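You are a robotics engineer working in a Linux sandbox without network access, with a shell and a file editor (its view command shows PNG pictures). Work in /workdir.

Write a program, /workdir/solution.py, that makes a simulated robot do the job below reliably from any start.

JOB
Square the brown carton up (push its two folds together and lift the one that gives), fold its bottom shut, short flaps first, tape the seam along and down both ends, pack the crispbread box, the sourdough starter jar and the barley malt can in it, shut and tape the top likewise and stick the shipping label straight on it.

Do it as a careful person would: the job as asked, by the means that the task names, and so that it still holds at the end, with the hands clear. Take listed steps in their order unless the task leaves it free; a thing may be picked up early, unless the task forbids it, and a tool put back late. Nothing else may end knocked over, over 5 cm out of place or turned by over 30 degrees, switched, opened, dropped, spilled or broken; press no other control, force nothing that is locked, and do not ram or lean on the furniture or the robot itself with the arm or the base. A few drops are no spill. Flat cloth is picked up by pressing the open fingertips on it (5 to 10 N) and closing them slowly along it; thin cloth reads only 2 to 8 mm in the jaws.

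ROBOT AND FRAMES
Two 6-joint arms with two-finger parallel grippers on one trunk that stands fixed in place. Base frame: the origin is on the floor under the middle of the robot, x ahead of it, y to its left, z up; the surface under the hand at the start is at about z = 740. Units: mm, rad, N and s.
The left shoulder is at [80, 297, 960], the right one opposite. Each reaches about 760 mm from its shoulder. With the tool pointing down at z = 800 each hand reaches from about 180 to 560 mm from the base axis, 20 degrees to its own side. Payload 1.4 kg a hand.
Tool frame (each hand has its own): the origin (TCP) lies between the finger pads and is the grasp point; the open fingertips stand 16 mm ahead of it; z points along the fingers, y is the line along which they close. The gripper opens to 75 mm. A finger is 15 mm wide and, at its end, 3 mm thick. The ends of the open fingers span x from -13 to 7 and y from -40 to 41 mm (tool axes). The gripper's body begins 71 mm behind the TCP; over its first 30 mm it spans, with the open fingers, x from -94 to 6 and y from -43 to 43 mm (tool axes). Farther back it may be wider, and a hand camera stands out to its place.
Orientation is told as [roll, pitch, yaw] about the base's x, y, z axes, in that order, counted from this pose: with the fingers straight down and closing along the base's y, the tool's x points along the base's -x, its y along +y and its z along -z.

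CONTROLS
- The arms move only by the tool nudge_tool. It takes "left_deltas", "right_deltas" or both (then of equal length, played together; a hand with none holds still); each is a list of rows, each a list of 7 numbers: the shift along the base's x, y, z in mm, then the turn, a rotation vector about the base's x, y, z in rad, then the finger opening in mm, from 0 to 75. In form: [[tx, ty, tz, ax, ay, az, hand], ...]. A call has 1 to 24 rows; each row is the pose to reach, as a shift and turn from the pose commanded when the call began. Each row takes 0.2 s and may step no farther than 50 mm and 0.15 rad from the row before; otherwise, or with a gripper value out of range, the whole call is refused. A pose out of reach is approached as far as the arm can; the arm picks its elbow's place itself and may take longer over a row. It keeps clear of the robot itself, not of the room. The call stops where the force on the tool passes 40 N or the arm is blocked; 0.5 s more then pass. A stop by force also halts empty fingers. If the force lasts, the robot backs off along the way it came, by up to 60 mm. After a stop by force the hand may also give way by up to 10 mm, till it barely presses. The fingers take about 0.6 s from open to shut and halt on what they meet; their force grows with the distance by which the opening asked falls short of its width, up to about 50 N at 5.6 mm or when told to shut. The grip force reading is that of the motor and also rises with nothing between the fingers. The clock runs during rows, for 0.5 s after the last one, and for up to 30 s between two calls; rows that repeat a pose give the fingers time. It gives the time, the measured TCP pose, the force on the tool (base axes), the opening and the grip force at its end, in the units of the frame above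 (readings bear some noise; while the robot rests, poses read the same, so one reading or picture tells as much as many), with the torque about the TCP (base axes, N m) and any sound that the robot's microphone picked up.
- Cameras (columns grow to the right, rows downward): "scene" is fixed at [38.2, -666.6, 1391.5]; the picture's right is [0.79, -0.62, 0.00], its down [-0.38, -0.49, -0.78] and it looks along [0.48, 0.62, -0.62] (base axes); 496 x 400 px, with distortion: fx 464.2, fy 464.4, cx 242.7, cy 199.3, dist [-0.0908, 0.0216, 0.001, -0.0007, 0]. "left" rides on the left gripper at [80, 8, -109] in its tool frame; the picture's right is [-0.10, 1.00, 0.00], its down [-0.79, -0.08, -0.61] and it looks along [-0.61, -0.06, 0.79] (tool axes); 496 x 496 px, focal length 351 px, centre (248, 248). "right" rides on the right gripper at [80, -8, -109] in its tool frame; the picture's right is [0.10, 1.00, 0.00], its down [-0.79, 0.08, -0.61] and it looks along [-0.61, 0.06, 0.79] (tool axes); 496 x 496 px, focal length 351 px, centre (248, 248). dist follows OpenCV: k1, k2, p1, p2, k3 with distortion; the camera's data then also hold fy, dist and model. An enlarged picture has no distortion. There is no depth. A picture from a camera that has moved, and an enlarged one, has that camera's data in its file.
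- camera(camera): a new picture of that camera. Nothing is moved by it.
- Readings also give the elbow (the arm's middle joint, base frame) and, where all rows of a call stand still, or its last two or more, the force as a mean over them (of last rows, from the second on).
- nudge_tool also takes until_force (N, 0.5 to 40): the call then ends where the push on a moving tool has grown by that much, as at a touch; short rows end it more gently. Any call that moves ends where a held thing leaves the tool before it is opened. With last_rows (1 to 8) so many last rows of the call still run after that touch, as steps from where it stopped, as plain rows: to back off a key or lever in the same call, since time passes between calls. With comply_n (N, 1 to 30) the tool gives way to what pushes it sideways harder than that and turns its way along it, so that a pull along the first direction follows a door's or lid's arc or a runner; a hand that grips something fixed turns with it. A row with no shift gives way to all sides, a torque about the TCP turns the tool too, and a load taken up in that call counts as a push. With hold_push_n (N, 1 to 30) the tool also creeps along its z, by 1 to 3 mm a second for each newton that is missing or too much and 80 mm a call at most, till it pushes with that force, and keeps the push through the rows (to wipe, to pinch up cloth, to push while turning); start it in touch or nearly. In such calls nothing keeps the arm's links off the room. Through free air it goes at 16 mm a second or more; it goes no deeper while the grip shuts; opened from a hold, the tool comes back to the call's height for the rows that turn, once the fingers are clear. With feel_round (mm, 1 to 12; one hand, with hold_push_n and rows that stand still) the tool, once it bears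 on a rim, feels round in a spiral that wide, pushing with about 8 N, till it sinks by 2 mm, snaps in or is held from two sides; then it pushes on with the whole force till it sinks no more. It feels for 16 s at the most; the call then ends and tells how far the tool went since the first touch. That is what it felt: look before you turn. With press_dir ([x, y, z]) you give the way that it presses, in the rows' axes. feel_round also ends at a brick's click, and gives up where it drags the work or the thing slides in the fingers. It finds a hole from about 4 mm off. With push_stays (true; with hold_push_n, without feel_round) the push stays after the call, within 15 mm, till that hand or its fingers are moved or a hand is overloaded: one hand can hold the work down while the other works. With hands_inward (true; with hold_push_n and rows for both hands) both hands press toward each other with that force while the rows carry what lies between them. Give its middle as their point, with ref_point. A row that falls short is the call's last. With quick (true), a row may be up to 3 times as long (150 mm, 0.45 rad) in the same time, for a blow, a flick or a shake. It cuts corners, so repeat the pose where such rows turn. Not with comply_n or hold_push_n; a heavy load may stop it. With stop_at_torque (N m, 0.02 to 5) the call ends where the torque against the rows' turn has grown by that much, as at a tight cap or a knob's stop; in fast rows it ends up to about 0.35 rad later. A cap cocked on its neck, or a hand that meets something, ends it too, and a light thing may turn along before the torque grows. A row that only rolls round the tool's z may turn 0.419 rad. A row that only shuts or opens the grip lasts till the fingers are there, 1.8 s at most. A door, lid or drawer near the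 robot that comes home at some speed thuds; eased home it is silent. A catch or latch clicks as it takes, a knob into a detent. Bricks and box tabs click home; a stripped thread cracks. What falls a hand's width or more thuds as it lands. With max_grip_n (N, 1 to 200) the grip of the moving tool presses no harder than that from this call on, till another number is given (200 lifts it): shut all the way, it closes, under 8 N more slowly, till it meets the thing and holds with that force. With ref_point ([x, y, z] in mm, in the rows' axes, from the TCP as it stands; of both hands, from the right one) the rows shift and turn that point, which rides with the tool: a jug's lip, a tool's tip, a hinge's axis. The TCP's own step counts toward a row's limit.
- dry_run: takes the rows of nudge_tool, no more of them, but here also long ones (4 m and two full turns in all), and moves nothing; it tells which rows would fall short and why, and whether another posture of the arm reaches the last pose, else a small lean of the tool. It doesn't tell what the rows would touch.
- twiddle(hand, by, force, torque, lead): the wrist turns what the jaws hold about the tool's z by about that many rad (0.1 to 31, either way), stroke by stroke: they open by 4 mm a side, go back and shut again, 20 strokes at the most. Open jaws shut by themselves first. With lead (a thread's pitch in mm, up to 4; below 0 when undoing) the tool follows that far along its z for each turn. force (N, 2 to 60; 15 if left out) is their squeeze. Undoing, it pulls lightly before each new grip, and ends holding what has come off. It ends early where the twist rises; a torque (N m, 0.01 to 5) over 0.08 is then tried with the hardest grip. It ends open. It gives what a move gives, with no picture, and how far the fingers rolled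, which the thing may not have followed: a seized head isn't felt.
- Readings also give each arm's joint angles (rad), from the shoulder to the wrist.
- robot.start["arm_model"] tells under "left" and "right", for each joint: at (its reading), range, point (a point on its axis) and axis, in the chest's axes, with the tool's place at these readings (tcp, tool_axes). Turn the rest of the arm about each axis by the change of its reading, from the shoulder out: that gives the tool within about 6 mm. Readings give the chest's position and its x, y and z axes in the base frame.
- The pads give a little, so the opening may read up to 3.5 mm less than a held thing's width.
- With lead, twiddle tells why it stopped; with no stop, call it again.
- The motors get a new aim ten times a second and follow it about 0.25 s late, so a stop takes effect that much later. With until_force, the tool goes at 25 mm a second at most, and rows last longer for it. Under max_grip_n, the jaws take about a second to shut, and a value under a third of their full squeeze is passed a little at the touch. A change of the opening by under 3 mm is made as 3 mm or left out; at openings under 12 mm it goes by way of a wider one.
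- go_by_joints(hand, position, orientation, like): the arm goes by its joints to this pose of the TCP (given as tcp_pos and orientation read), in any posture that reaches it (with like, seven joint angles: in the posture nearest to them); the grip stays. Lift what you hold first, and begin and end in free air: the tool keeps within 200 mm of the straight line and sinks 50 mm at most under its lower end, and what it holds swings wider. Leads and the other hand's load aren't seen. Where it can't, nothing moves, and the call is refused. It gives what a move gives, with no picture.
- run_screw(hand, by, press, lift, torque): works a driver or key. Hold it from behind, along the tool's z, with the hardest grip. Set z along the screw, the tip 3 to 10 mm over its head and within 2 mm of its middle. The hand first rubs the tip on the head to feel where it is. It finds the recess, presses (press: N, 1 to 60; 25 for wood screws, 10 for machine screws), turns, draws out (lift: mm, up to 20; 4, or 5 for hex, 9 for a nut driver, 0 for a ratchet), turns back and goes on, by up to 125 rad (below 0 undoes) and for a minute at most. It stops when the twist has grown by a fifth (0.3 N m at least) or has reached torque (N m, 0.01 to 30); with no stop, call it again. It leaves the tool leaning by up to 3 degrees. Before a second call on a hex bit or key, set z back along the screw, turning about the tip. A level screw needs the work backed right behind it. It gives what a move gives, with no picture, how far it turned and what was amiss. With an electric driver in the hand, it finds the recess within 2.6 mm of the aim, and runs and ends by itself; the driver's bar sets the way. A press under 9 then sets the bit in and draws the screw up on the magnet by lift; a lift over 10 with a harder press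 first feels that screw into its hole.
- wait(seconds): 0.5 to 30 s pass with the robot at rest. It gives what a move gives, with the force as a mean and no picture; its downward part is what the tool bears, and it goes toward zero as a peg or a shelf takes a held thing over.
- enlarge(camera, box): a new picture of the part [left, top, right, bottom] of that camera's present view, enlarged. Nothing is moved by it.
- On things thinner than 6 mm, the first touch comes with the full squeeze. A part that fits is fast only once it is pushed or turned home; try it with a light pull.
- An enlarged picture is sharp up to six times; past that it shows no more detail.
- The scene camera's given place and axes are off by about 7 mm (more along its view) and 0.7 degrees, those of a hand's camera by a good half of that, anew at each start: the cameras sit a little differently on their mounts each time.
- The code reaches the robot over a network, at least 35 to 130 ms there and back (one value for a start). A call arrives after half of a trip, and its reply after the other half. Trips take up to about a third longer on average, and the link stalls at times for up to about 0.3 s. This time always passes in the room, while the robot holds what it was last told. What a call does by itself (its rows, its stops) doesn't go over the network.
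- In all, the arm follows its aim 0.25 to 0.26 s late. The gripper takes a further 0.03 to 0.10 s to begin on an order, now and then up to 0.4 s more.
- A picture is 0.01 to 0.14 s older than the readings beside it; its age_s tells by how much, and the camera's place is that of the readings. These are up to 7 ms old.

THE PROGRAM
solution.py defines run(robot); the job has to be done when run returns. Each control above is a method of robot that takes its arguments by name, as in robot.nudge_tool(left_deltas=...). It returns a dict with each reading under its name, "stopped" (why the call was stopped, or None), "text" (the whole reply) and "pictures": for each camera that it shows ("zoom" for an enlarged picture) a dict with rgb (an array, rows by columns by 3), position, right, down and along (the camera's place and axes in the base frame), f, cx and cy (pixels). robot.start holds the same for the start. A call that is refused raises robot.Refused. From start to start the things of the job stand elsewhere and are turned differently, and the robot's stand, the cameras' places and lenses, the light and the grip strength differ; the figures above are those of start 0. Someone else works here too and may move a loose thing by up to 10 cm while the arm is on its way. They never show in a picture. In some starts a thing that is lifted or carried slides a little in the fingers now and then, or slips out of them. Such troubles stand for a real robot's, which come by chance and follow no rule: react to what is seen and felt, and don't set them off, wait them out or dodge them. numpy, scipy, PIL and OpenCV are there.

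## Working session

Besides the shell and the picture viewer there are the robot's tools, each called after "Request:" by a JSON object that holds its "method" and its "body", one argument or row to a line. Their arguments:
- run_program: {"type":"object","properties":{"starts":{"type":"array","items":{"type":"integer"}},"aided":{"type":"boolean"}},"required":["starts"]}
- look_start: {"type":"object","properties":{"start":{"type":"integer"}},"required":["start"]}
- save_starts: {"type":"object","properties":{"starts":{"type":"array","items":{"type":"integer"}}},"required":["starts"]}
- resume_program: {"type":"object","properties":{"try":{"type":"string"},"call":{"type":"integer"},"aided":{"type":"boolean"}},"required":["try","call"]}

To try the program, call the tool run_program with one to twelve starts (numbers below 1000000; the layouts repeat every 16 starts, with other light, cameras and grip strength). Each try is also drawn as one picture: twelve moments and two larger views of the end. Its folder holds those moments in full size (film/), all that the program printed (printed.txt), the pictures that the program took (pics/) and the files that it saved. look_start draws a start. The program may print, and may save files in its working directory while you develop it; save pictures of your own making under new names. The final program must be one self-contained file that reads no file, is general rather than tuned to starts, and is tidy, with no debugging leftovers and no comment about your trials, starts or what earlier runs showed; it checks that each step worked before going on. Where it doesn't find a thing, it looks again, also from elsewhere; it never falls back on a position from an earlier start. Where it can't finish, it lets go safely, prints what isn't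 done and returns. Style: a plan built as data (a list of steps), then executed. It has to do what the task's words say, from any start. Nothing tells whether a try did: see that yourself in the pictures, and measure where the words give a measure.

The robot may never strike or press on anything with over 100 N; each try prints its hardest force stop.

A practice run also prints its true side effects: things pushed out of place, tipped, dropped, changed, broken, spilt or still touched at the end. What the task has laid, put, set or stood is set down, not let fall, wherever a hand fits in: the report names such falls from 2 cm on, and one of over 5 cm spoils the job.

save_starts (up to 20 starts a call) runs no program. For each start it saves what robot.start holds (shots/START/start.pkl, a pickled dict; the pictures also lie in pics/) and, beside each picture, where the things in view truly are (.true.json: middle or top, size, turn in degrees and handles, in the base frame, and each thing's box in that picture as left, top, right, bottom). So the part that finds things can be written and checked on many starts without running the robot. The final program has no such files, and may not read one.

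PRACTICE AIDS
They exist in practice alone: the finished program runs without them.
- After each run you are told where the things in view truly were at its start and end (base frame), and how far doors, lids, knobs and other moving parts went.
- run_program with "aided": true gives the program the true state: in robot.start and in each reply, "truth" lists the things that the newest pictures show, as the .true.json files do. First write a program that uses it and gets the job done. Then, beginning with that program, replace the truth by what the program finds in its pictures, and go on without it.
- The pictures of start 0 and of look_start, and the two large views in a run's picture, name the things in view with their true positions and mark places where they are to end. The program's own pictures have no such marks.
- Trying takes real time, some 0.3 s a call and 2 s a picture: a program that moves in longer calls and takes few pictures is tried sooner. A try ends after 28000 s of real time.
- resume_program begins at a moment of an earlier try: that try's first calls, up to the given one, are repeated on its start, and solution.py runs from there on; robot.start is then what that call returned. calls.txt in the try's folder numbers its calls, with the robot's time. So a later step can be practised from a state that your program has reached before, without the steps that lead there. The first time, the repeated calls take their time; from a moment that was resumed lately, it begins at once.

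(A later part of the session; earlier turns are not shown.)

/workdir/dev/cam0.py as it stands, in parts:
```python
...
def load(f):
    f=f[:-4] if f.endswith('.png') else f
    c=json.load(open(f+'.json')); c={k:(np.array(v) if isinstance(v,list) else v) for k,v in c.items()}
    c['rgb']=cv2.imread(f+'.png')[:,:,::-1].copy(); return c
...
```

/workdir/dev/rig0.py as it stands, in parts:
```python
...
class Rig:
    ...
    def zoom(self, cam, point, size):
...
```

```bash
cd /workdir; ls; ls runs; wc -l dev/*
```

```text
dev
pics
runs
shots
solution.py
start0
tmp
002_start13
003_start4
004_start13
004_start6
005_start4
006_start4
006_start9
007_start8
008_start4
009_start4
010_start4
011_start4
012_start4
013_start4
      0 dev/__pycache__
     63 dev/cal1.py
     31 dev/cal2.py
     17 dev/cal3.py
      1 dev/cal_4.pkl
      3 dev/cal_9.pkl
     19 dev/cam0.py
    115 dev/kin.py
      2 dev/l
     27 dev/mont.py
    128 dev/rig0.py
    112 dev/rig1.py
    518 totalwc: dev/__pycache__: Is a directory
```

```bash
cd /workdir; cat dev/kin.py dev/rig0.py dev/rig1.py solution.py
```

```text
import math
import numpy as np
from scipy.spatial.transform import Rotation

X, Y, Z = np.eye(3)
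DOWN = np.diag([-1.0, 1.0, -1.0])
SIDE = {'left': 1.0, 'right': -1.0}
JOINT_RANGE = np.array([[-2.583, 3.019], [-1.536, 2.059], [0.035, 3.054],
                        [-1.536, 1.536], [0.035, 3.107], [-2.059, 2.059]])
UPPER_ARM, FOREARM, FOREARM_BEND = 264.0, math.hypot(245.0, 60.0), math.atan2(60.0, 245.0)


def vec(*values):
    return np.array(values, float)


def unit(v):
    return np.asarray(v, float) / np.linalg.norm(v)


def turn(axis, angle):
    """Rotation matrix about a unit axis."""
    x, y, z = axis
    c, s = math.cos(angle), math.sin(angle)
    k = 1.0 - c
    return np.array([[c + x * x * k, x * y * k - z * s, x * z * k + y * s],
                     [x * y * k + z * s, c + y * y * k, y * z * k - x * s],
                     [x * z * k - y * s, y * z * k + x * s, c + z * z * k]])


def rotvec(matrix):
    return Rotation.from_matrix(matrix).as_rotvec()


def from_rotvec(v):
    angle = math.sqrt(v[0] * v[0] + v[1] * v[1] + v[2] * v[2])
    return turn(np.asarray(v) / angle, angle) if angle > 1e-12 else np.eye(3)


def wrap(angle):
    return (angle + math.pi) % (2 * math.pi) - math.pi


class Pose:
    """A place p and axes R (as columns) in some frame."""

    def __init__(self, p=(0, 0, 0), R=None):
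        self.p = np.array(p, float)
        self.R = np.eye(3) if R is None else np.array(R, float)

    def __mul__(self, other):
        return Pose(self.p + self.R @ other.p, self.R @ other.R)

    def __call__(self, points):
        return np.asarray(points, float) @ self.R.T + self.p

    def inv(self):
        return Pose(-self.R.T @ self.p, self.R.T)

    def shifted(self, shift):
        return Pose(self.p + shift, self.R)

    def turned(self, axis, angle, about=None):
        q = turn(axis, angle)
        about = self.p if about is None else np.asarray(about, float)
        return Pose(about + q @ (self.p - about), q @ self.R)

    def toward(self, other, share):
        return Pose(self.p + share * (other.p - self.p),
                    from_rotvec(share * rotvec(other.R @ self.R.T)) @ self.R)


def tool_axes(along, back):
    """Tool axes with z along the fingers and x (the camera's side) as near to `back` as can be."""
    z = unit(along)
    x = unit(np.asarray(back, float) - z * np.dot(back, z))
    return np.column_stack([x, np.cross(z, x), z])


def arm_frames(hand, q):
    """Shoulder, elbow, two wrist points and the tool pose at the six joint angles q."""
    s = SIDE[hand]
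    plane = turn(Z, -s * q[0])
    shoulder = vec(60, 300 * s, 960) + plane @ vec(20, 0, 0)
    upper = plane @ turn(Y, q[1])
    elbow = shoulder + upper @ vec(0, 0, UPPER_ARM)
    fore = upper @ turn(Y, q[2] - math.pi / 2)
    wrist = elbow + fore @ vec(245, 0, 60)
    link = fore @ turn(Y, q[3] - math.pi / 2)
    centre = wrist + link @ vec(0, 0, -74)
    axes = link @ turn(X, s * (q[4] - math.pi / 2)) @ turn(Z, s * q[5]) @ DOWN
    return shoulder, elbow, wrist, centre, Pose(centre + axes @ vec(44, 0, 166.3), axes)


def joints_for(hand, pose):
    """Six joint angles (elbow up) for a tool pose, and the least room (rad) to a joint's end."""
    s = SIDE[hand]
    centre = pose.p - pose.R @ vec(44, 0, 166.3) - vec(60, 300 * s, 960)
    heading = math.atan2(centre[1], centre[0])
    local = turn(Z, -heading) @ pose.R
    sideways = math.asin(max(-1.0, min(1.0, local[1, 2])))
    pitch = math.atan2(-local[0, 2], -local[2, 2])
    rest = (turn(Y, pitch) @ turn(X, sideways)).T @ local @ DOWN
    roll = math.atan2(rest[1, 0], rest[0, 0])
    out = math.hypot(centre[0], centre[1]) - 20 + 74 * math.sin(pitch)
    up = centre[2] + 74 * math.cos(pitch)
    span = math.hypot(out, up)
    cosine = (span ** 2 - UPPER_ARM ** 2 - FOREARM ** 2) / (2 * UPPER_ARM * FOREARM)
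    bend = math.acos(max(-1.0, min(1.0, cosine)))
    shoulder = math.atan2(out, up) - math.atan2(FOREARM * math.sin(bend), UPPER_ARM + FOREARM * math.cos(bend))
    elbow = bend + FOREARM_BEND
    q = vec(-s * heading, shoulder, elbow, wrap(pitch + math.pi - shoulder - elbow),
            math.pi / 2 + s * sideways, s * roll)
    room = min(np.min(q - JOINT_RANGE[:, 0]), np.min(JOINT_RANGE[:, 1] - q), bend - 0.15)
    return q, (room if cosine < 1 else -0.15 - (cosine - 1))
from kin import *
import json, pickle, time, cv2
np.set_printoptions(precision=2, suppress=True, linewidth=170)
HANDS = ('left', 'right')

def down(yaw=0.0, lean=0.0, side=0.0):
    """deg. yaw about z; lean: fingers swing toward the heading (+x at yaw 0); side: fingers swing to +y"""
    return turn(Z, math.radians(yaw)) @ turn(Y, -math.radians(lean)) @ turn(X, math.radians(side)) @ DOWN

class Rig:
    def __init__(self, robot, state=None):
        self.robot = robot
        self.last = robot.start
        self.truth = {}
        self.note(robot.start)
        self.cmd = {h: self.pose(h) for h in HANDS}
        self.gap = {h: float(np.clip(robot.start[h + '_finger_gap'], 0, 75)) for h in HANDS}
        self.n = 0
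        self.log = []
        if state:
            for h in HANDS:
                self.cmd[h] = Pose(*state['cmd'][h]); self.gap[h] = state['gap'][h]
    def note(self, r):
        if 'left_tcp_pos' in r: self.last = r
        self.seen = set()
        for t in r.get('truth', []) or []:
            self.truth[t['name'].replace('brown carton ', '')] = t; self.seen.add(t['name'].replace('brown carton ', ''))
    def call(self, name, **kw):
        r = getattr(self.robot, name)(**kw)
        self.n += 1
        self.note(r)
        return r
    def save(self):
        self.log.append(dict(n=self.n, cmd={h: (self.cmd[h].p, self.cmd[h].R) for h in HANDS}, gap=dict(self.gap), truth=dict(self.truth),
             last={k: v for k, v in self.last.items() if k != 'pictures'}))
        pickle.dump(self.log, open('state.pkl', 'wb'))
    def pose(self, h):
        return Pose(self.last[h + '_tcp_pos'], Rotation.from_euler('xyz', self.last[h + '_orientation']).as_matrix() @ DOWN)
    def force(self, h): return np.array(self.last[h + '_wrist_force'])
    def move(self, left=None, right=None, step=40.0, rot=0.13, gap=None, hold=0, **kw):
        paths = {h: (p if isinstance(p, list) else [p]) for h, p in (('left', left), ('right', right)) if p is not None}
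        for h, g in (gap or {}).items():
            self.gap[h] = g
            paths.setdefault(h, [self.cmd[h]])
        n = max(len(p) for p in paths.values())
        for h in paths: paths[h] = paths[h] + [paths[h][-1]] * (n - len(paths[h]))
        rows = {h: [] for h in paths}
        prev = {h: self.cmd[h] for h in paths}
        for i in range(n):
            k = max(1, max(math.ceil(max(np.linalg.norm(paths[h][i].p - prev[h].p) / step, np.linalg.norm(rotvec(paths[h][i].R @ prev[h].R.T)) / rot) - 1e-6) for h in paths))
            for h in paths:
                rows[h] += [prev[h].toward(paths[h][i], (j + 1) / k) for j in range(k)]
                prev[h] = paths[h][i]
        for h in rows:
            rows[h] += [rows[h][-1]] * hold
            room = min(joints_for(h, p)[1] for p in rows[h])
            if room < 0: print('  !! out of reach', h, round(room, 3))
        total = len(next(iter(rows.values())))
        for a in range(0, total, 24):
            args = {}
            for h in rows:
                args[h + '_deltas'] = [[*map(float, p.p - self.cmd[h].p), *map(float, rotvec(p.R @ self.cmd[h].R.T)), float(self.gap[h])] for p in rows[h][a:a + 24]]
            r = self.call('nudge_tool', **args, **kw)
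            if r['stopped']:
                print('  stopped:', r['stopped'])
                for h in rows: self.cmd[h] = self.pose(h)
                self.save()
                return r
            for h in rows: self.cmd[h] = rows[h][a:a + 24][-1]
            self.save()
        return r
    def grip(self, h, g, hold=3, **kw):
        return self.move(gap={h: g}, hold=hold, **kw)
    def joints(self, h, pose):
        q = joints_for(h, pose)[0]
        r = self.call('go_by_joints', hand=h, position=list(map(float, pose.p)), orientation=list(map(float, Rotation.from_matrix(pose.R @ DOWN).as_euler('xyz'))), like=list(map(float, np.insert(q, 2, 0))))
        self.cmd[h] = pose if not r['stopped'] else self.pose(h)
        if r['stopped']: print('  stopped:', r['stopped'])
        self.save()
        return r
    def pic(self, cam):
        r = self.call('camera', camera=cam); self.save()
        return r['pictures'][cam]
    def zoom(self, cam, point, size):
        p = self.robot.start['pictures'].get(cam) if cam == 'scene' else None
        if cam == 'scene':
            p = p or self.scene
            d = np.asarray(point, float) - p['position']; z = d @ p['along']
            u, v = p['cx'] + p['f'] * (d @ p['right']) / z, p['cy'] + p['f'] * (d @ p['down']) / z
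            s = size / 2 * p['f'] / z; W, H = 496, 400
        else:
            u, v = point; s = size / 2; W = H = 496
        box = [int(max(0, u - s)), int(max(0, v - s)), int(min(W, u + s)), int(min(H, v + s))]
        r = self.call('enlarge', camera=cam, box=box); self.save()
        return r['pictures']['zoom']
    def show(self, tag='', hands=HANDS):
        for h in hands:
            m = self.pose(h)
            print(f"[{self.n}] t={self.last['clock']:.1f} {tag} {h[0]} p={m.p} e={m.p - self.cmd[h].p} eR={np.degrees(rotvec(m.R @ self.cmd[h].R.T))} F={self.force(h)} T={np.array(self.last[h + '_torque'])} gap={self.last[h + '_finger_gap']}/{self.last[h + '_gripper_force']}")
        for k in self.last:
            if 'sound' in k or 'hear' in k: print('   ', k, self.last[k])
    def box(self, tag=''):
        t = self.truth
        s = ' '.join(f"{''.join(w[0] for w in k.split())}={t[k]['now']:.0f}{'' if k in self.seen else '?'}" for k in sorted(t) if 'now' in t[k] and ('flap' in k or 'wall' in k))
        c = t.get('brown carton', {})
        print(f"[{self.n}] {tag} carton {c.get('centre')} yaw {c.get('yaw')} tilt {c.get('tilt')}{'' if 'brown carton' in self.seen else '?'} | {s}")

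TIP = vec(-3, 0, 16)
def tip(p, R):
    return Pose(np.asarray(p, float) - R @ TIP, R)
def tip_of(pose): return pose(TIP)
def resume(robot, run, n):
    import glob
    log = pickle.load(open(glob.glob(f'/workdir/runs/{run}*/state.pkl')[0], 'rb'))
    st = [s for s in log if s['n'] <= n][-1]
    g = Rig(robot, st); g.n = n
    t = dict(st['truth']); t.update(g.truth); g.truth = t
    g.scene = pickle.load(open(f"/workdir/shots/{int(glob.glob(f'/workdir/runs/{run}*')[0].split('start')[1].split('_')[0])%16}/start.pkl", 'rb'))['pictures']['scene']
    return g

import builtins, sys
def quiet():
    sys.stdout = open('log.txt', 'w', buffering=1)
def cam_in_tool(hand):
    s = SIDE[hand]
    cam = np.column_stack([[-0.1035 * s, 0.9946, 0], [-0.787, -0.0819 * s, -0.6115], [-0.608, -0.0633 * s, 0.7912]])
    u, _, vt = np.linalg.svd(cam)
    return Pose((80, 8 * s, -109), u @ vt)
from rig0 import *
import glob
DEAD = vec(6, 18.5, 17, 28, 21, 22) / 1000
def weight_torque(h, q):
    def V(q):
        sh, el, wr, ce, T = arm_frames(h, q)
        return 9.81e-3*(1.47*(sh[2]+el[2])/2+0.98*(el[2]+wr[2])/2+0.47*wr[2]+0.40*ce[2]+0.37*T((-44,0,-130))[2]+0.5*T((-35,0,-80))[2])
    v0 = V(q)
    return np.array([-(V(q+e*1e-5)-v0)/1e-5 for e in np.eye(6)])
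KP = vec(80, 80, 80, 10, 10, 10)
FLEX = vec(0, 2.0, 2.0, 5, 5, 0) / 1000
class Rig(Rig):
    def __init__(self, robot, cal, state=None):
        self.robot = robot; self.last = robot.start; self.truth = {}; self.note(robot.start)
        self.cal = pickle.load(open(f'/workdir/dev/cal_{cal}.pkl', 'rb')); self.calname = cal
        self.scene = pickle.load(open(f'/workdir/shots/{cal}/start.pkl', 'rb'))['pictures']['scene']
        self.aim = {h: self.read(h) for h in HANDS}
        self.cmd = {h: self.pose(h) for h in HANDS}
        self.slack = {h: np.zeros(6) for h in HANDS}
        self.gap = {h: 75.0 for h in HANDS}
        self.n = 0; self.log = []; self.load = {h: np.zeros(6) for h in HANDS}
        if state:
            self.n = state['n']; t = dict(state['truth']); t.update(self.truth); self.truth = t
            for h in HANDS:
                self.cmd[h] = Pose(*state['cmd'][h]); self.aim[h] = Pose(*state['aim'][h]); self.gap[h] = state['gap'][h]; self.slack[h] = state['slack'][h]
            self.load = state.get('load', self.load)
    def save(self):
        self.log.append(dict(n=self.n, cal=self.calname, cmd={h: (self.cmd[h].p, self.cmd[h].R) for h in HANDS}, aim={h: (self.aim[h].p, self.aim[h].R) for h in HANDS}, slack=dict(self.slack), load=dict(self.load), gap=dict(self.gap), truth=dict(self.truth), last={k: v for k, v in self.last.items() if k != 'pictures'}))
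        pickle.dump(self.log, open('state.pkl', 'wb'))
    def q(self, h): return np.delete(self.last[h + '_joint angles'], 2)
    def read(self, h): return Pose(self.last[h + '_tcp_pos'], Rotation.from_euler('xyz', self.last[h + '_orientation']).as_matrix() @ DOWN)
    def bias(self, h, q): return self.cal[h][:6] / 1000 + FLEX * weight_torque(h, q)
    def pose(self, h):
        q = joints_for(h, self.read(h))[0]
        return arm_frames(h, q + self.bias(h, q))[-1]
    def move(self, left=None, right=None, step=35.0, rot=0.1, gap=None, hold=0, ff=1.0, push=None, **kw):
        paths = {h: (p if isinstance(p, list) else [p]) for h, p in (('left', left), ('right', right)) if p is not None}
        still = set()
        for h, g in (gap or {}).items():
            self.gap[h] = g
            if h not in paths: paths[h] = [self.cmd[h]]; still.add(h)
        load0 = dict(self.load)
        for h, f in (push or {}).items():
            paths.setdefault(h, [self.cmd[h]]); still.discard(h)
            at = paths[h][-1].R @ TIP if len(f) == 3 else None
            self.load[h] = np.r_[f, np.cross(at, f) / 1000] if len(f) == 3 else np.array(f, float)
        n = max(len(p) for p in paths.values())
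        for h in paths: paths[h] = paths[h] + [paths[h][-1]] * (n - len(paths[h]))
        rows = {h: [] for h in paths}; prev = {h: self.cmd[h] for h in paths}
        for i in range(n):
            k = max(1, max(math.ceil(max(np.linalg.norm(paths[h][i].p - prev[h].p) / step, np.linalg.norm(rotvec(paths[h][i].R @ prev[h].R.T)) / rot) - 1e-6) for h in paths))
            for h in paths:
                rows[h] += [prev[h].toward(paths[h][i], (j + 1) / k) for j in range(k)]; prev[h] = paths[h][i]
        aims = {}; slacks = {}
        for h in rows:
            rows[h] += [rows[h][-1]] * hold
            aims[h] = []; slacks[h] = []; s = self.slack[h].copy(); q0 = joints_for(h, self.cmd[h])[0]; worst = 1
            for i, P in enumerate(rows[h]):
                w = load0[h] + (self.load[h] - load0[h]) * (i + 1) / len(rows[h])
                q, room = joints_for(h, P); s = np.clip(s + (q - q0) / 0.002, -1, 1); q0 = q
                qc = q - self.bias(h, q) + ff * s * DEAD + (jac(h, q).T @ w / KP if w.any() else 0)
                worst = min(worst, room + 1 if room > -0.14 else room, np.min(qc - JOINT_RANGE[:, 0]), np.min(JOINT_RANGE[:, 1] - qc))
                qc = np.clip(qc, JOINT_RANGE[:, 0] + 0.01, JOINT_RANGE[:, 1] - 0.01)
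                aims[h].append(self.aim[h] if h in still else arm_frames(h, qc)[-1]); slacks[h].append(s)
            if worst < 0: print('  !! out of reach', h, round(worst, 3), 'q', q)
        seq = []; prev = dict(self.aim)
        for i in range(len(next(iter(rows.values())))):
            k = max(1, max(math.ceil(max(np.linalg.norm(aims[h][i].p - prev[h].p) / 49, np.linalg.norm(rotvec(aims[h][i].R @ prev[h].R.T)) / 0.147)) for h in rows))
            for j in range(k): seq.append((i, {h: prev[h].toward(aims[h][i], (j + 1) / k) for h in rows}))
            prev = {h: aims[h][i] for h in rows}
        for a in range(0, len(seq), 24):
            part = seq[a:a + 24]
            args = {h + '_deltas': [[*map(float, p[h].p - self.aim[h].p), *map(float, rotvec(p[h].R @ self.aim[h].R.T)), float(self.gap[h])] for _, p in part] for h in rows}
            r = self.call('nudge_tool', **args, **kw)
            if r['stopped']:
                print('  stopped:', r['stopped'])
                for h in rows: self.aim[h] = self.read(h); self.cmd[h] = self.pose(h); self.slack[h] = np.zeros(6); self.load[h] = np.zeros(6)
                self.save(); return r
            i = part[-1][0]
            for h in rows: self.aim[h] = part[-1][1][h]; self.cmd[h] = rows[h][i]; self.slack[h] = slacks[h][i]
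            self.save()
        return r
    def joints(self, h, pose):
        q = joints_for(h, pose)[0]; s = np.clip((q - joints_for(h, self.pose(h))[0]) / 0.01, -1, 1)
        qc = np.clip(q - self.bias(h, q) + s * DEAD, JOINT_RANGE[:, 0] + 0.03, JOINT_RANGE[:, 1] - 0.03); A = arm_frames(h, qc)[-1]
        r = self.call('go_by_joints', hand=h, position=list(map(float, A.p)), orientation=list(map(float, Rotation.from_matrix(A.R @ DOWN).as_euler('xyz'))), like=list(map(float, np.insert(qc, 2, 0))))
        self.aim[h] = A; self.cmd[h] = pose; self.slack[h] = s
        if r['stopped']: print('  stopped:', r['stopped']); self.aim[h] = self.read(h); self.cmd[h] = self.pose(h)
        self.save(); return r
    def show(self, tag='', hands=HANDS):
        for h in hands:
            m = self.pose(h); f = lambda v: '[' + ' '.join('%.1f' % x for x in v) + ']'
            print(f"[{self.n}] {tag} {h[0]} tip={f(tip_of(m))} e={f(m.p - self.cmd[h].p)} eR={f(np.degrees(rotvec(m.R @ self.cmd[h].R.T)))} F={f(self.force(h))} gap={self.last[h + '_finger_gap']}")
        for k in self.last:
            if 'sound' in k or 'hear' in k: print('   ', k, self.last[k])
    def box(self, tag=''):
        t = self.truth
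        s = ' '.join(f"{''.join(w[0] for w in k.split())}={t[k]['now']:.0f}{'' if k in self.seen else '?'}" for k in sorted(t) if 'now' in t[k] and ('flap' in k or 'wall' in k))
        c = t.get('brown carton', {})
        print(f"[{self.n}] {tag} C{c.get('centre')} y{c.get('yaw')} t{c.get('tilt')}{'' if 'brown carton' in self.seen else '?'} | {s}".replace('.0', ''))
def resume(robot, run, n):
    log = pickle.load(open(glob.glob(f'/workdir/runs/{run}*/state.pkl')[0], 'rb'))
    st = [s for s in log if s['n'] <= n][-1]
    assert st['n'] == n, st['n']
    return Rig(robot, st['cal'], st)
def jac(h,q):
    T=arm_frames(h,q)[-1]; J=[]
    for e in np.eye(6):
        U=arm_frames(h,q+e*1e-5)[-1]; J.append(np.r_[(U.p-T.p)/1000,rotvec(U.R@T.R.T)]/1e-5)
    return np.array(J).T

def qerr(g,h): return (joints_for(h,g.pose(h))[0]-joints_for(h,g.cmd[h])[0])*1000
import sys; sys.path.insert(0,'/workdir/dev')
from rig1 import *
def run(robot):
    quiet(); g=resume(robot,'012',14); t0=time.time()
    RL=down(0,30,-35); RR=down(0,20,35)
    def P(th,r=150,out=2): 
        a=math.radians(th); return tip((450,-29-r*math.cos(a)-out,743.5+r*math.sin(a)),RR)
    for th,f in ((18,15),(28,8),(45,4),(60,3),(75,3),(90,3)):
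        g.move(right=P(th,148),push={'left':vec(0,-f,0),'right':vec(0,f,0)},step=5); g.show(th); g.box()
    g.zoom('scene',(445,0,800),600)
    g.move(right=[P(th,148) for th in (80,70,60,50,40)],push={'left':vec(0,0,0),'right':vec(0,0,0)},step=8); g.show(); g.box()
    g.call('wait',seconds=5); g.save(); g.box()
    g.zoom('scene',(445,0,800),600)
    print(time.time()-t0)
```

View /workdir/start0/pics/000_scene.png

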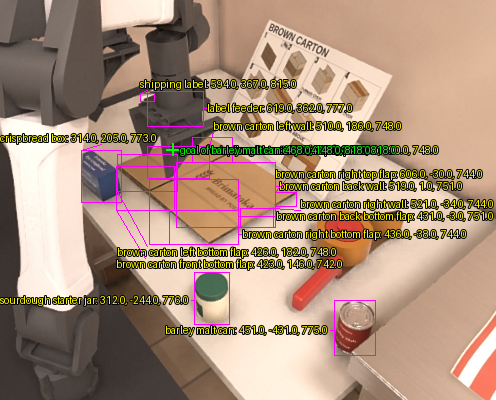

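```bash
cd /workdir; python3 -c "
import json
t=json.load(open('shots/4/pics/'+[f for f in __import__('os').listdir('shots/4/pics') if f.endswith('scene.true.json')][0]))
print(json.dumps(t)[:6000])
"; ls shots/4 shots/4/pics; cat dev/mont.py dev/cam0.py; cat tmp/t.py; ls runs/013_start4 runs/013_start4/*
```

```text
{"time_s": 0.0, "things": [{"name": "crispbread box", "centre": [374.0, 374.0, 773.0], "size": [110.0, 48.0, 66.0], "yaw": -178.0, "tilt": 0, "foot_top_z": [740.0, 806.0]}, {"name": "brown carton inside", "top": [400.0, 75.0, 818.0], "size": [208.0, 138.0], "yaw": -90.0}, {"name": "sourdough starter jar", "centre": [333.0, -216.0, 776.0], "size": [54.0, 54.0, 72.0], "yaw": -179.0, "tilt": 0, "foot_top_z": [740.0, 812.0], "box": [235, 240, 258, 272]}, {"name": "barley malt can", "centre": [304.0, -420.0, 775.0], "size": [52.0, 52.0, 70.0], "yaw": 76.0, "tilt": 0, "foot_top_z": [740.0, 810.0], "box": [277, 317, 306, 350]}, {"name": "shipping label", "centre": [520.0, 345.0, 815.0], "size": [76.0, 114.0, 0.0], "yaw": -90.0, "tilt": 0, "foot_top_z": [814.0, 816.0], "box": [204, 82, 212, 91]}, {"name": "brown carton back bottom flap", "centre": [356.0, -75.0, 751.0], "handles": [[326.0, -111.0, 751.0]], "moves": "turns", "axis": [0.0, -1.0, 0.0], "pivot": [394.0, -75.0, 751.0], "now": 0.0, "shut_open": [90.0, 0.0], "box": [190, 183, 257, 253]}, {"name": "brown carton front bottom flap", "centre": [356.0, 75.0, 742.0], "handles": [[326.0, 111.0, 742.0]], "moves": "turns", "axis": [0.0, 1.0, 0.0], "pivot": [394.0, 75.0, 742.0], "now": 0.0, "shut_open": [90.0, 0.0], "box": [168, 170, 211, 214]}, {"name": "brown carton back wall", "centre": [445.0, -75.0, 751.0], "moves": "turns", "axis": [-1.0, 0.0, 0.0], "pivot": [445.0, -185.0, 749.0], "now": 178.0, "shut_open":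 [90.0, 0.0], "box": [211, 165, 290, 239]}, {"name": "brown carton left bottom flap", "centre": [360.0, 110.0, 748.0], "handles": [[330.0, 86.0, 749.0]], "moves": "turns", "axis": [0.0, -1.0, 0.03], "pivot": [398.0, 110.0, 748.0], "now": 0.0, "shut_open": [90.0, 0.0], "box": [170, 167, 212, 194]}, {"name": "brown carton left wall", "centre": [445.0, 110.0, 748.0], "moves": "turns", "axis": [-1.0, 0.0, 0.0], "pivot": [445.0, 35.0, 749.0], "now": 2.0, "shut_open": [90.0, 0.0], "box": [197, 140, 240, 181]}, {"name": "brown carton back top flap", "centre": [534.0, -75.0, 751.0], "handles": [[564.0, -75.0, 751.0]], "moves": "turns", "axis": [0.0, 1.0, 0.0], "pivot": [496.0, -75.0, 751.0], "now": 0.0, "shut_open": [90.0, 0.0], "box": [242, 154, 310, 218]}, {"name": "brown carton left top flap", "centre": [530.0, 110.0, 748.0], "handles": [[560.0, 110.0, 748.0]], "moves": "turns", "axis": [0.0, 1.0, -0.03], "pivot": [492.0, 110.0, 748.0], "now": 0.0, "shut_open": [90.0, 0.0], "box": [214, 126, 260, 165]}, {"name": "brown carton front top flap", "centre": [534.0, 75.0, 742.0], "handles": [[564.0, 75.0, 742.0]], "moves": "turns", "axis": [0.0, -1.0, 0.0], "pivot": [496.0, 75.0, 742.0], "now": 0.0, "shut_open": [90.0, 0.0], "box": [233, 126, 260, 165]}, {"name": "label feeder", "centre": [546.0, 345.0, 777.0], "size": [120.0, 118.0, 75.0], "yaw": -90.0, "tilt": 0, "foot_top_z": [740.0, 815.0], "box": [196, 69, 224, 117]}, {"name": "bakery door lever", "centre": [139.0, 586.0, 1021.0], "handles": [[108.0, 508.0, 1022.0]], "moves": "turns", "axis": [0.0, -1.0, 0.0], "pivot": [178.0, 566.0, 1020.0], "now": -0.0, "shut_open": [0.0, 40.0], "box": [29, 33, 46, 54]}]}
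shots/4:
pics
start.pkl

shots/4/pics:
000_left.json
000_left.png
000_left.true.json
000_right.json
000_right.png
000_right.true.json
000_scene.json
000_scene.png
000_scene.true.json
#!/usr/bin/env python3
"""mont.py RUN [glob-substring ...] -> tmp/a.png montage of a run's pictures"""
import sys, glob, os, re
from PIL import Image, ImageDraw
a=sys.argv[1:]
cols=4; scale=1.0; out='tmp/a.png'
opts=[x for x in a if '=' in x]; a=[x for x in a if '=' not in x]
o=dict(x.split('=') for x in opts)
cols=int(o.get('c',4)); scale=float(o.get('s',1)); out=o.get('o',out)
run=sorted(glob.glob('/workdir/runs/*'),key=os.path.getmtime)[-1] if a[0]=='last' else sorted(glob.glob(f'/workdir/runs/{a[0]}*'))[0]
fs=sorted(glob.glob(run+'/'+o.get('d','pics')+'/*.'+o.get('e','png')))
if len(a)>1:
    sel=[]
    for k in a[1:]:
        m=re.fullmatch(r'(\d+)-(\d+)',k)
        sel+=[f for f in fs if (int(m[1])<=int(os.path.basename(f)[:3])<=int(m[2]) if m else k in os.path.basename(f))]
    fs=sel
elif 'd' not in o: fs=[f for f in fs if not os.path.basename(f).startswith('000')]
ims=[Image.open(f).convert('RGB') for f in fs]
w=int(max(i.width for i in ims)*scale); h=int(max(i.height for i in ims)*scale)
cols=min(cols,len(ims))
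W=Image.new('RGB',(w*cols,h*((len(ims)+cols-1)//cols)))
for i,(f,im) in enumerate(zip(fs,ims)):
    im=im.resize((int(im.width*scale),int(im.height*scale)),Image.LANCZOS)
    ImageDraw.Draw(im).text((3,3),os.path.basename(f)[:-4],fill=(255,255,0))
    W.paste(im,(w*(i%cols),h*(i//cols)))
W.save('/workdir/'+out); print(run,len(ims),W.size)
import json, numpy as np, cv2
def load(f):
    f=f[:-4] if f.endswith('.png') else f
    c=json.load(open(f+'.json')); c={k:(np.array(v) if isinstance(v,list) else v) for k,v in c.items()}
    c['rgb']=cv2.imread(f+'.png')[:,:,::-1].copy(); return c
def proj(c,P):
    d=np.asarray(P,float)-c['position']; x=d@c['right']/(d@c['along']); y=d@c['down']/(d@c['along'])
    if 'dist' in c:
        k1,k2,p1,p2,k3=c['dist']; r=x*x+y*y; s=1+k1*r+k2*r*r+k3*r**3
        x,y=x*s+2*p1*x*y+p2*(r+2*x*x), y*s+p1*(r+2*y*y)+2*p2*x*y
    return np.stack([c['cx']+c['f']*x,c['cy']+c.get('fy',c['f'])*y],-1)
def back(c,uv,z):
    d=c['along']+c['right']*(uv[0]-c['cx'])/c['f']+c['down']*(uv[1]-c['cy'])/c['f']
    return c['position']+d*(z-c['position'][2])/d[2]
def rect(c,o,ex,ey,xr,yr,res):
    xs=np.arange(xr[0],xr[1],res); ys=np.arange(yr[1],yr[0],-res)
    P=np.asarray(o)+xs[None,:,None]*np.asarray(ex)+ys[:,None,None]*np.asarray(ey)
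    uv=proj(c,P).astype(np.float32)-0.5
    return cv2.remap(c['rgb'],uv[...,0],uv[...,1],cv2.INTER_CUBIC)
import sys; sys.path.insert(0,'dev')
from rig1 import *
ROLLER=vec(140,-47,0)
def grasp(alpha,ug=-75,B=False):
    a=math.radians(alpha); z=vec(math.sin(a),0,-math.cos(a)); x=vec(-math.cos(a),0,-math.sin(a))*(-1 if B else 1)
    return Pose((ug,-18.3,0),tool_axes(z,x))
def gun_at(p,s,th):
    t=math.radians(th); u=math.cos(t)*s+math.sin(t)*Z; w=np.cross(Z,s); R=np.column_stack([u,np.cross(w,u),w])
    return Pose(p-R@ROLLER,R)
if __name__=='__main__':
 for top in (845,920):
  for B in (False,True):
   for alpha in (0,20,40,55):
    res=[]
    G=grasp(alpha,-60,B)
    for hd in range(0,360,10):
      s=turn(Z,math.radians(hd))@X
      for cx in (380,430,480):
        for cy in (-100,-50,0,50):
          c=vec(cx,cy,top)
          way=[(-122,-50,-95),(-122,12,-95),(-60,12,-110),(110,12,-135),(122,-50,-140),(130,-60,-105)]
          m=min(joints_for('right',gun_at(c+s*a+Z*b,s,th)*G)[1] for a,b,th in way)
          res.append((round(m,2),hd,cx,cy))
    res.sort(reverse=True); print(top,'B' if B else 'A',alpha,[tuple(map(float,r)) for r in res[:3]])
runs/013_start4/calls.txt
runs/013_start4/film.png
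runs/013_start4/log.txt
runs/013_start4/printed.txt
runs/013_start4/solution.py
runs/013_start4/state.pkl

runs/013_start4:
calls.txt
film
film.png
log.txt
pics
printed.txt
solution.py
state.pkl

runs/013_start4/film:
00_15s.png
01_15s.png
02_20s.png
03_20s.png
04_26s.png
05_26s.png
06_33s.png
07_33s.png
08_43s.png
09_43s.png
10_43s.png
11_43s.png

runs/013_start4/pics:
030_zoom.json
030_zoom.png
034_zoom.json
034_zoom.png
```

```bash
cd /workdir; ls tmp pics; for r in runs/*; do echo $r $(ls $r/pics | grep png | tr '\n' ' '); done; cat runs/013_start4/printed.txt | head -30
```

```text
pics:

tmp:
006_start4.png
006_start9.png
a.png
all_scene.png
b.png
cal.pkl
s0.png
t.py
runs/002_start13 000_left.png 000_right.png 000_scene.png 001_zoom.png 002_zoom.png 003_zoom.png 004_zoom.png 005_zoom.png 006_zoom.png
runs/003_start4 000_left.png 000_right.png 000_scene.png 003_right.png 005_scene.png 006_zoom.png 007_zoom.png 008_zoom.png 010_right.png 011_zoom.png 013_right.png 014_zoom.png
runs/004_start13 000_left.png 000_right.png 000_scene.png 002_scene.png 003_zoom.png 004_zoom.png 005_zoom.png 006_zoom.png
runs/004_start6 000_left.png 000_right.png 000_scene.png 002_scene.png 003_zoom.png 004_zoom.png 005_zoom.png 006_zoom.png
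runs/005_start4 000_left.png 000_right.png 000_scene.png 007_left.png 008_right.png 009_zoom.png 014_zoom.png 019_zoom.png 024_zoom.png
runs/006_start4 000_left.png 000_right.png 000_scene.png 003_scene.png 005_left.png 007_left.png 010_left.png 012_left.png 014_left.png 017_left.png 019_left.png 022_left.png 024_left.png 026_left.png 029_left.png 031_left.png 033_left.png 036_left.png 038_left.png 040_left.png 043_left.png 045_left.png 048_left.png 050_left.png 053_left.png 055_left.png 059_right.png 061_right.png 063_right.png 066_right.png 068_right.png 071_right.png 073_right.png 076_right.png 078_right.png 080_right.png 083_right.png 085_right.png 087_right.png 090_right.png 092_right.png 094_right.png 097_right.png 099_right.png 102_right.png 104_right.png 107_right.png 109_right.png
runs/006_start9 000_left.png 000_right.png 000_scene.png 003_scene.png 005_left.png 007_left.png 010_left.png 012_left.png 015_left.png 017_left.png 020_left.png 022_left.png 024_left.png 027_left.png 029_left.png 031_left.png 034_left.png 036_left.png 038_left.png 041_left.png 043_left.png 046_left.png 048_left.png 051_left.png 053_left.png 055_left.png 059_right.png 062_right.png 064_right.png 066_right.png 069_right.png 072_right.png 074_right.png 077_right.png 079_right.png 081_right.png 084_right.png 086_right.png 088_right.png 091_right.png 093_right.png 095_right.png 098_right.png 100_right.png 103_right.png 105_right.png 108_right.png 110_right.png
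runs/007_start8 000_left.png 000_right.png 000_scene.png 002_scene.png 003_zoom.png 004_zoom.png 005_zoom.png
runs/008_start4 000_left.png 000_right.png 000_scene.png 010_zoom.png 015_zoom.png 020_zoom.png
runs/009_start4 000_left.png 000_right.png 000_scene.png 011_zoom.png 015_zoom.png 020_zoom.png
runs/010_start4 017_zoom.png
runs/011_start4 016_zoom.png 017_right.png
runs/012_start4 021_zoom.png 022_right.png
runs/013_start4 030_zoom.png 034_zoom.png
```

```bash
cd /workdir; dev/mont.py 002 c=3 s=1.0; python3 -c "
from PIL import Image
import glob
for f in sorted(glob.glob('runs/002_start13/pics/*zoom.png')+glob.glob('runs/007*/pics/*zoom.png')+glob.glob('runs/003*/pics/*zoom.png')): print(f,Image.open(f).size)"
```

```text
/workdir/runs/002_start13 6 (1488, 788)
runs/002_start13/pics/001_zoom.png (496, 394)
runs/002_start13/pics/002_zoom.png (496, 394)
runs/002_start13/pics/003_zoom.png (496, 394)
runs/002_start13/pics/004_zoom.png (496, 394)
runs/002_start13/pics/005_zoom.png (496, 394)
runs/002_start13/pics/006_zoom.png (496, 394)
runs/003_start4/pics/006_zoom.png (496, 394)
runs/003_start4/pics/007_zoom.png (496, 394)
runs/003_start4/pics/008_zoom.png (496, 394)
runs/003_start4/pics/011_zoom.png (496, 394)
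runs/003_start4/pics/014_zoom.png (496, 394)
runs/007_start8/pics/003_zoom.png (496, 394)
runs/007_start8/pics/004_zoom.png (496, 394)
runs/007_start8/pics/005_zoom.png (496, 394)
```

View /workdir/tmp/a.png

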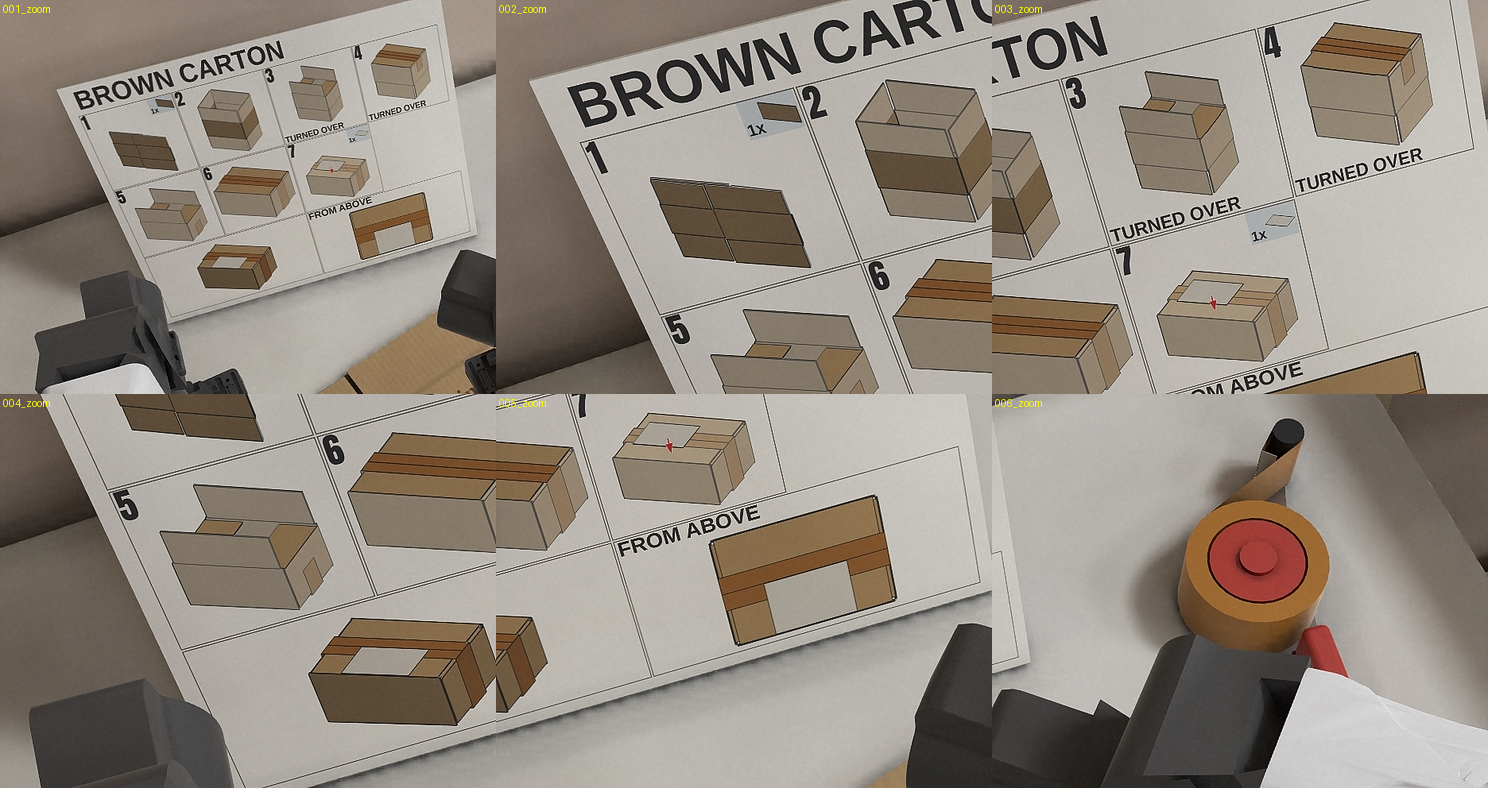

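```bash
cd /workdir; dev/mont.py 003 006_zoom 007_zoom 008_zoom 010_right 011_zoom 014_zoom c=3 s=1.0; dev/mont.py 007 zoom c=3 o=tmp/b.png
```

```text
/workdir/runs/003_start4 6 (1488, 992)
/workdir/runs/007_start8 3 (1488, 394)
```

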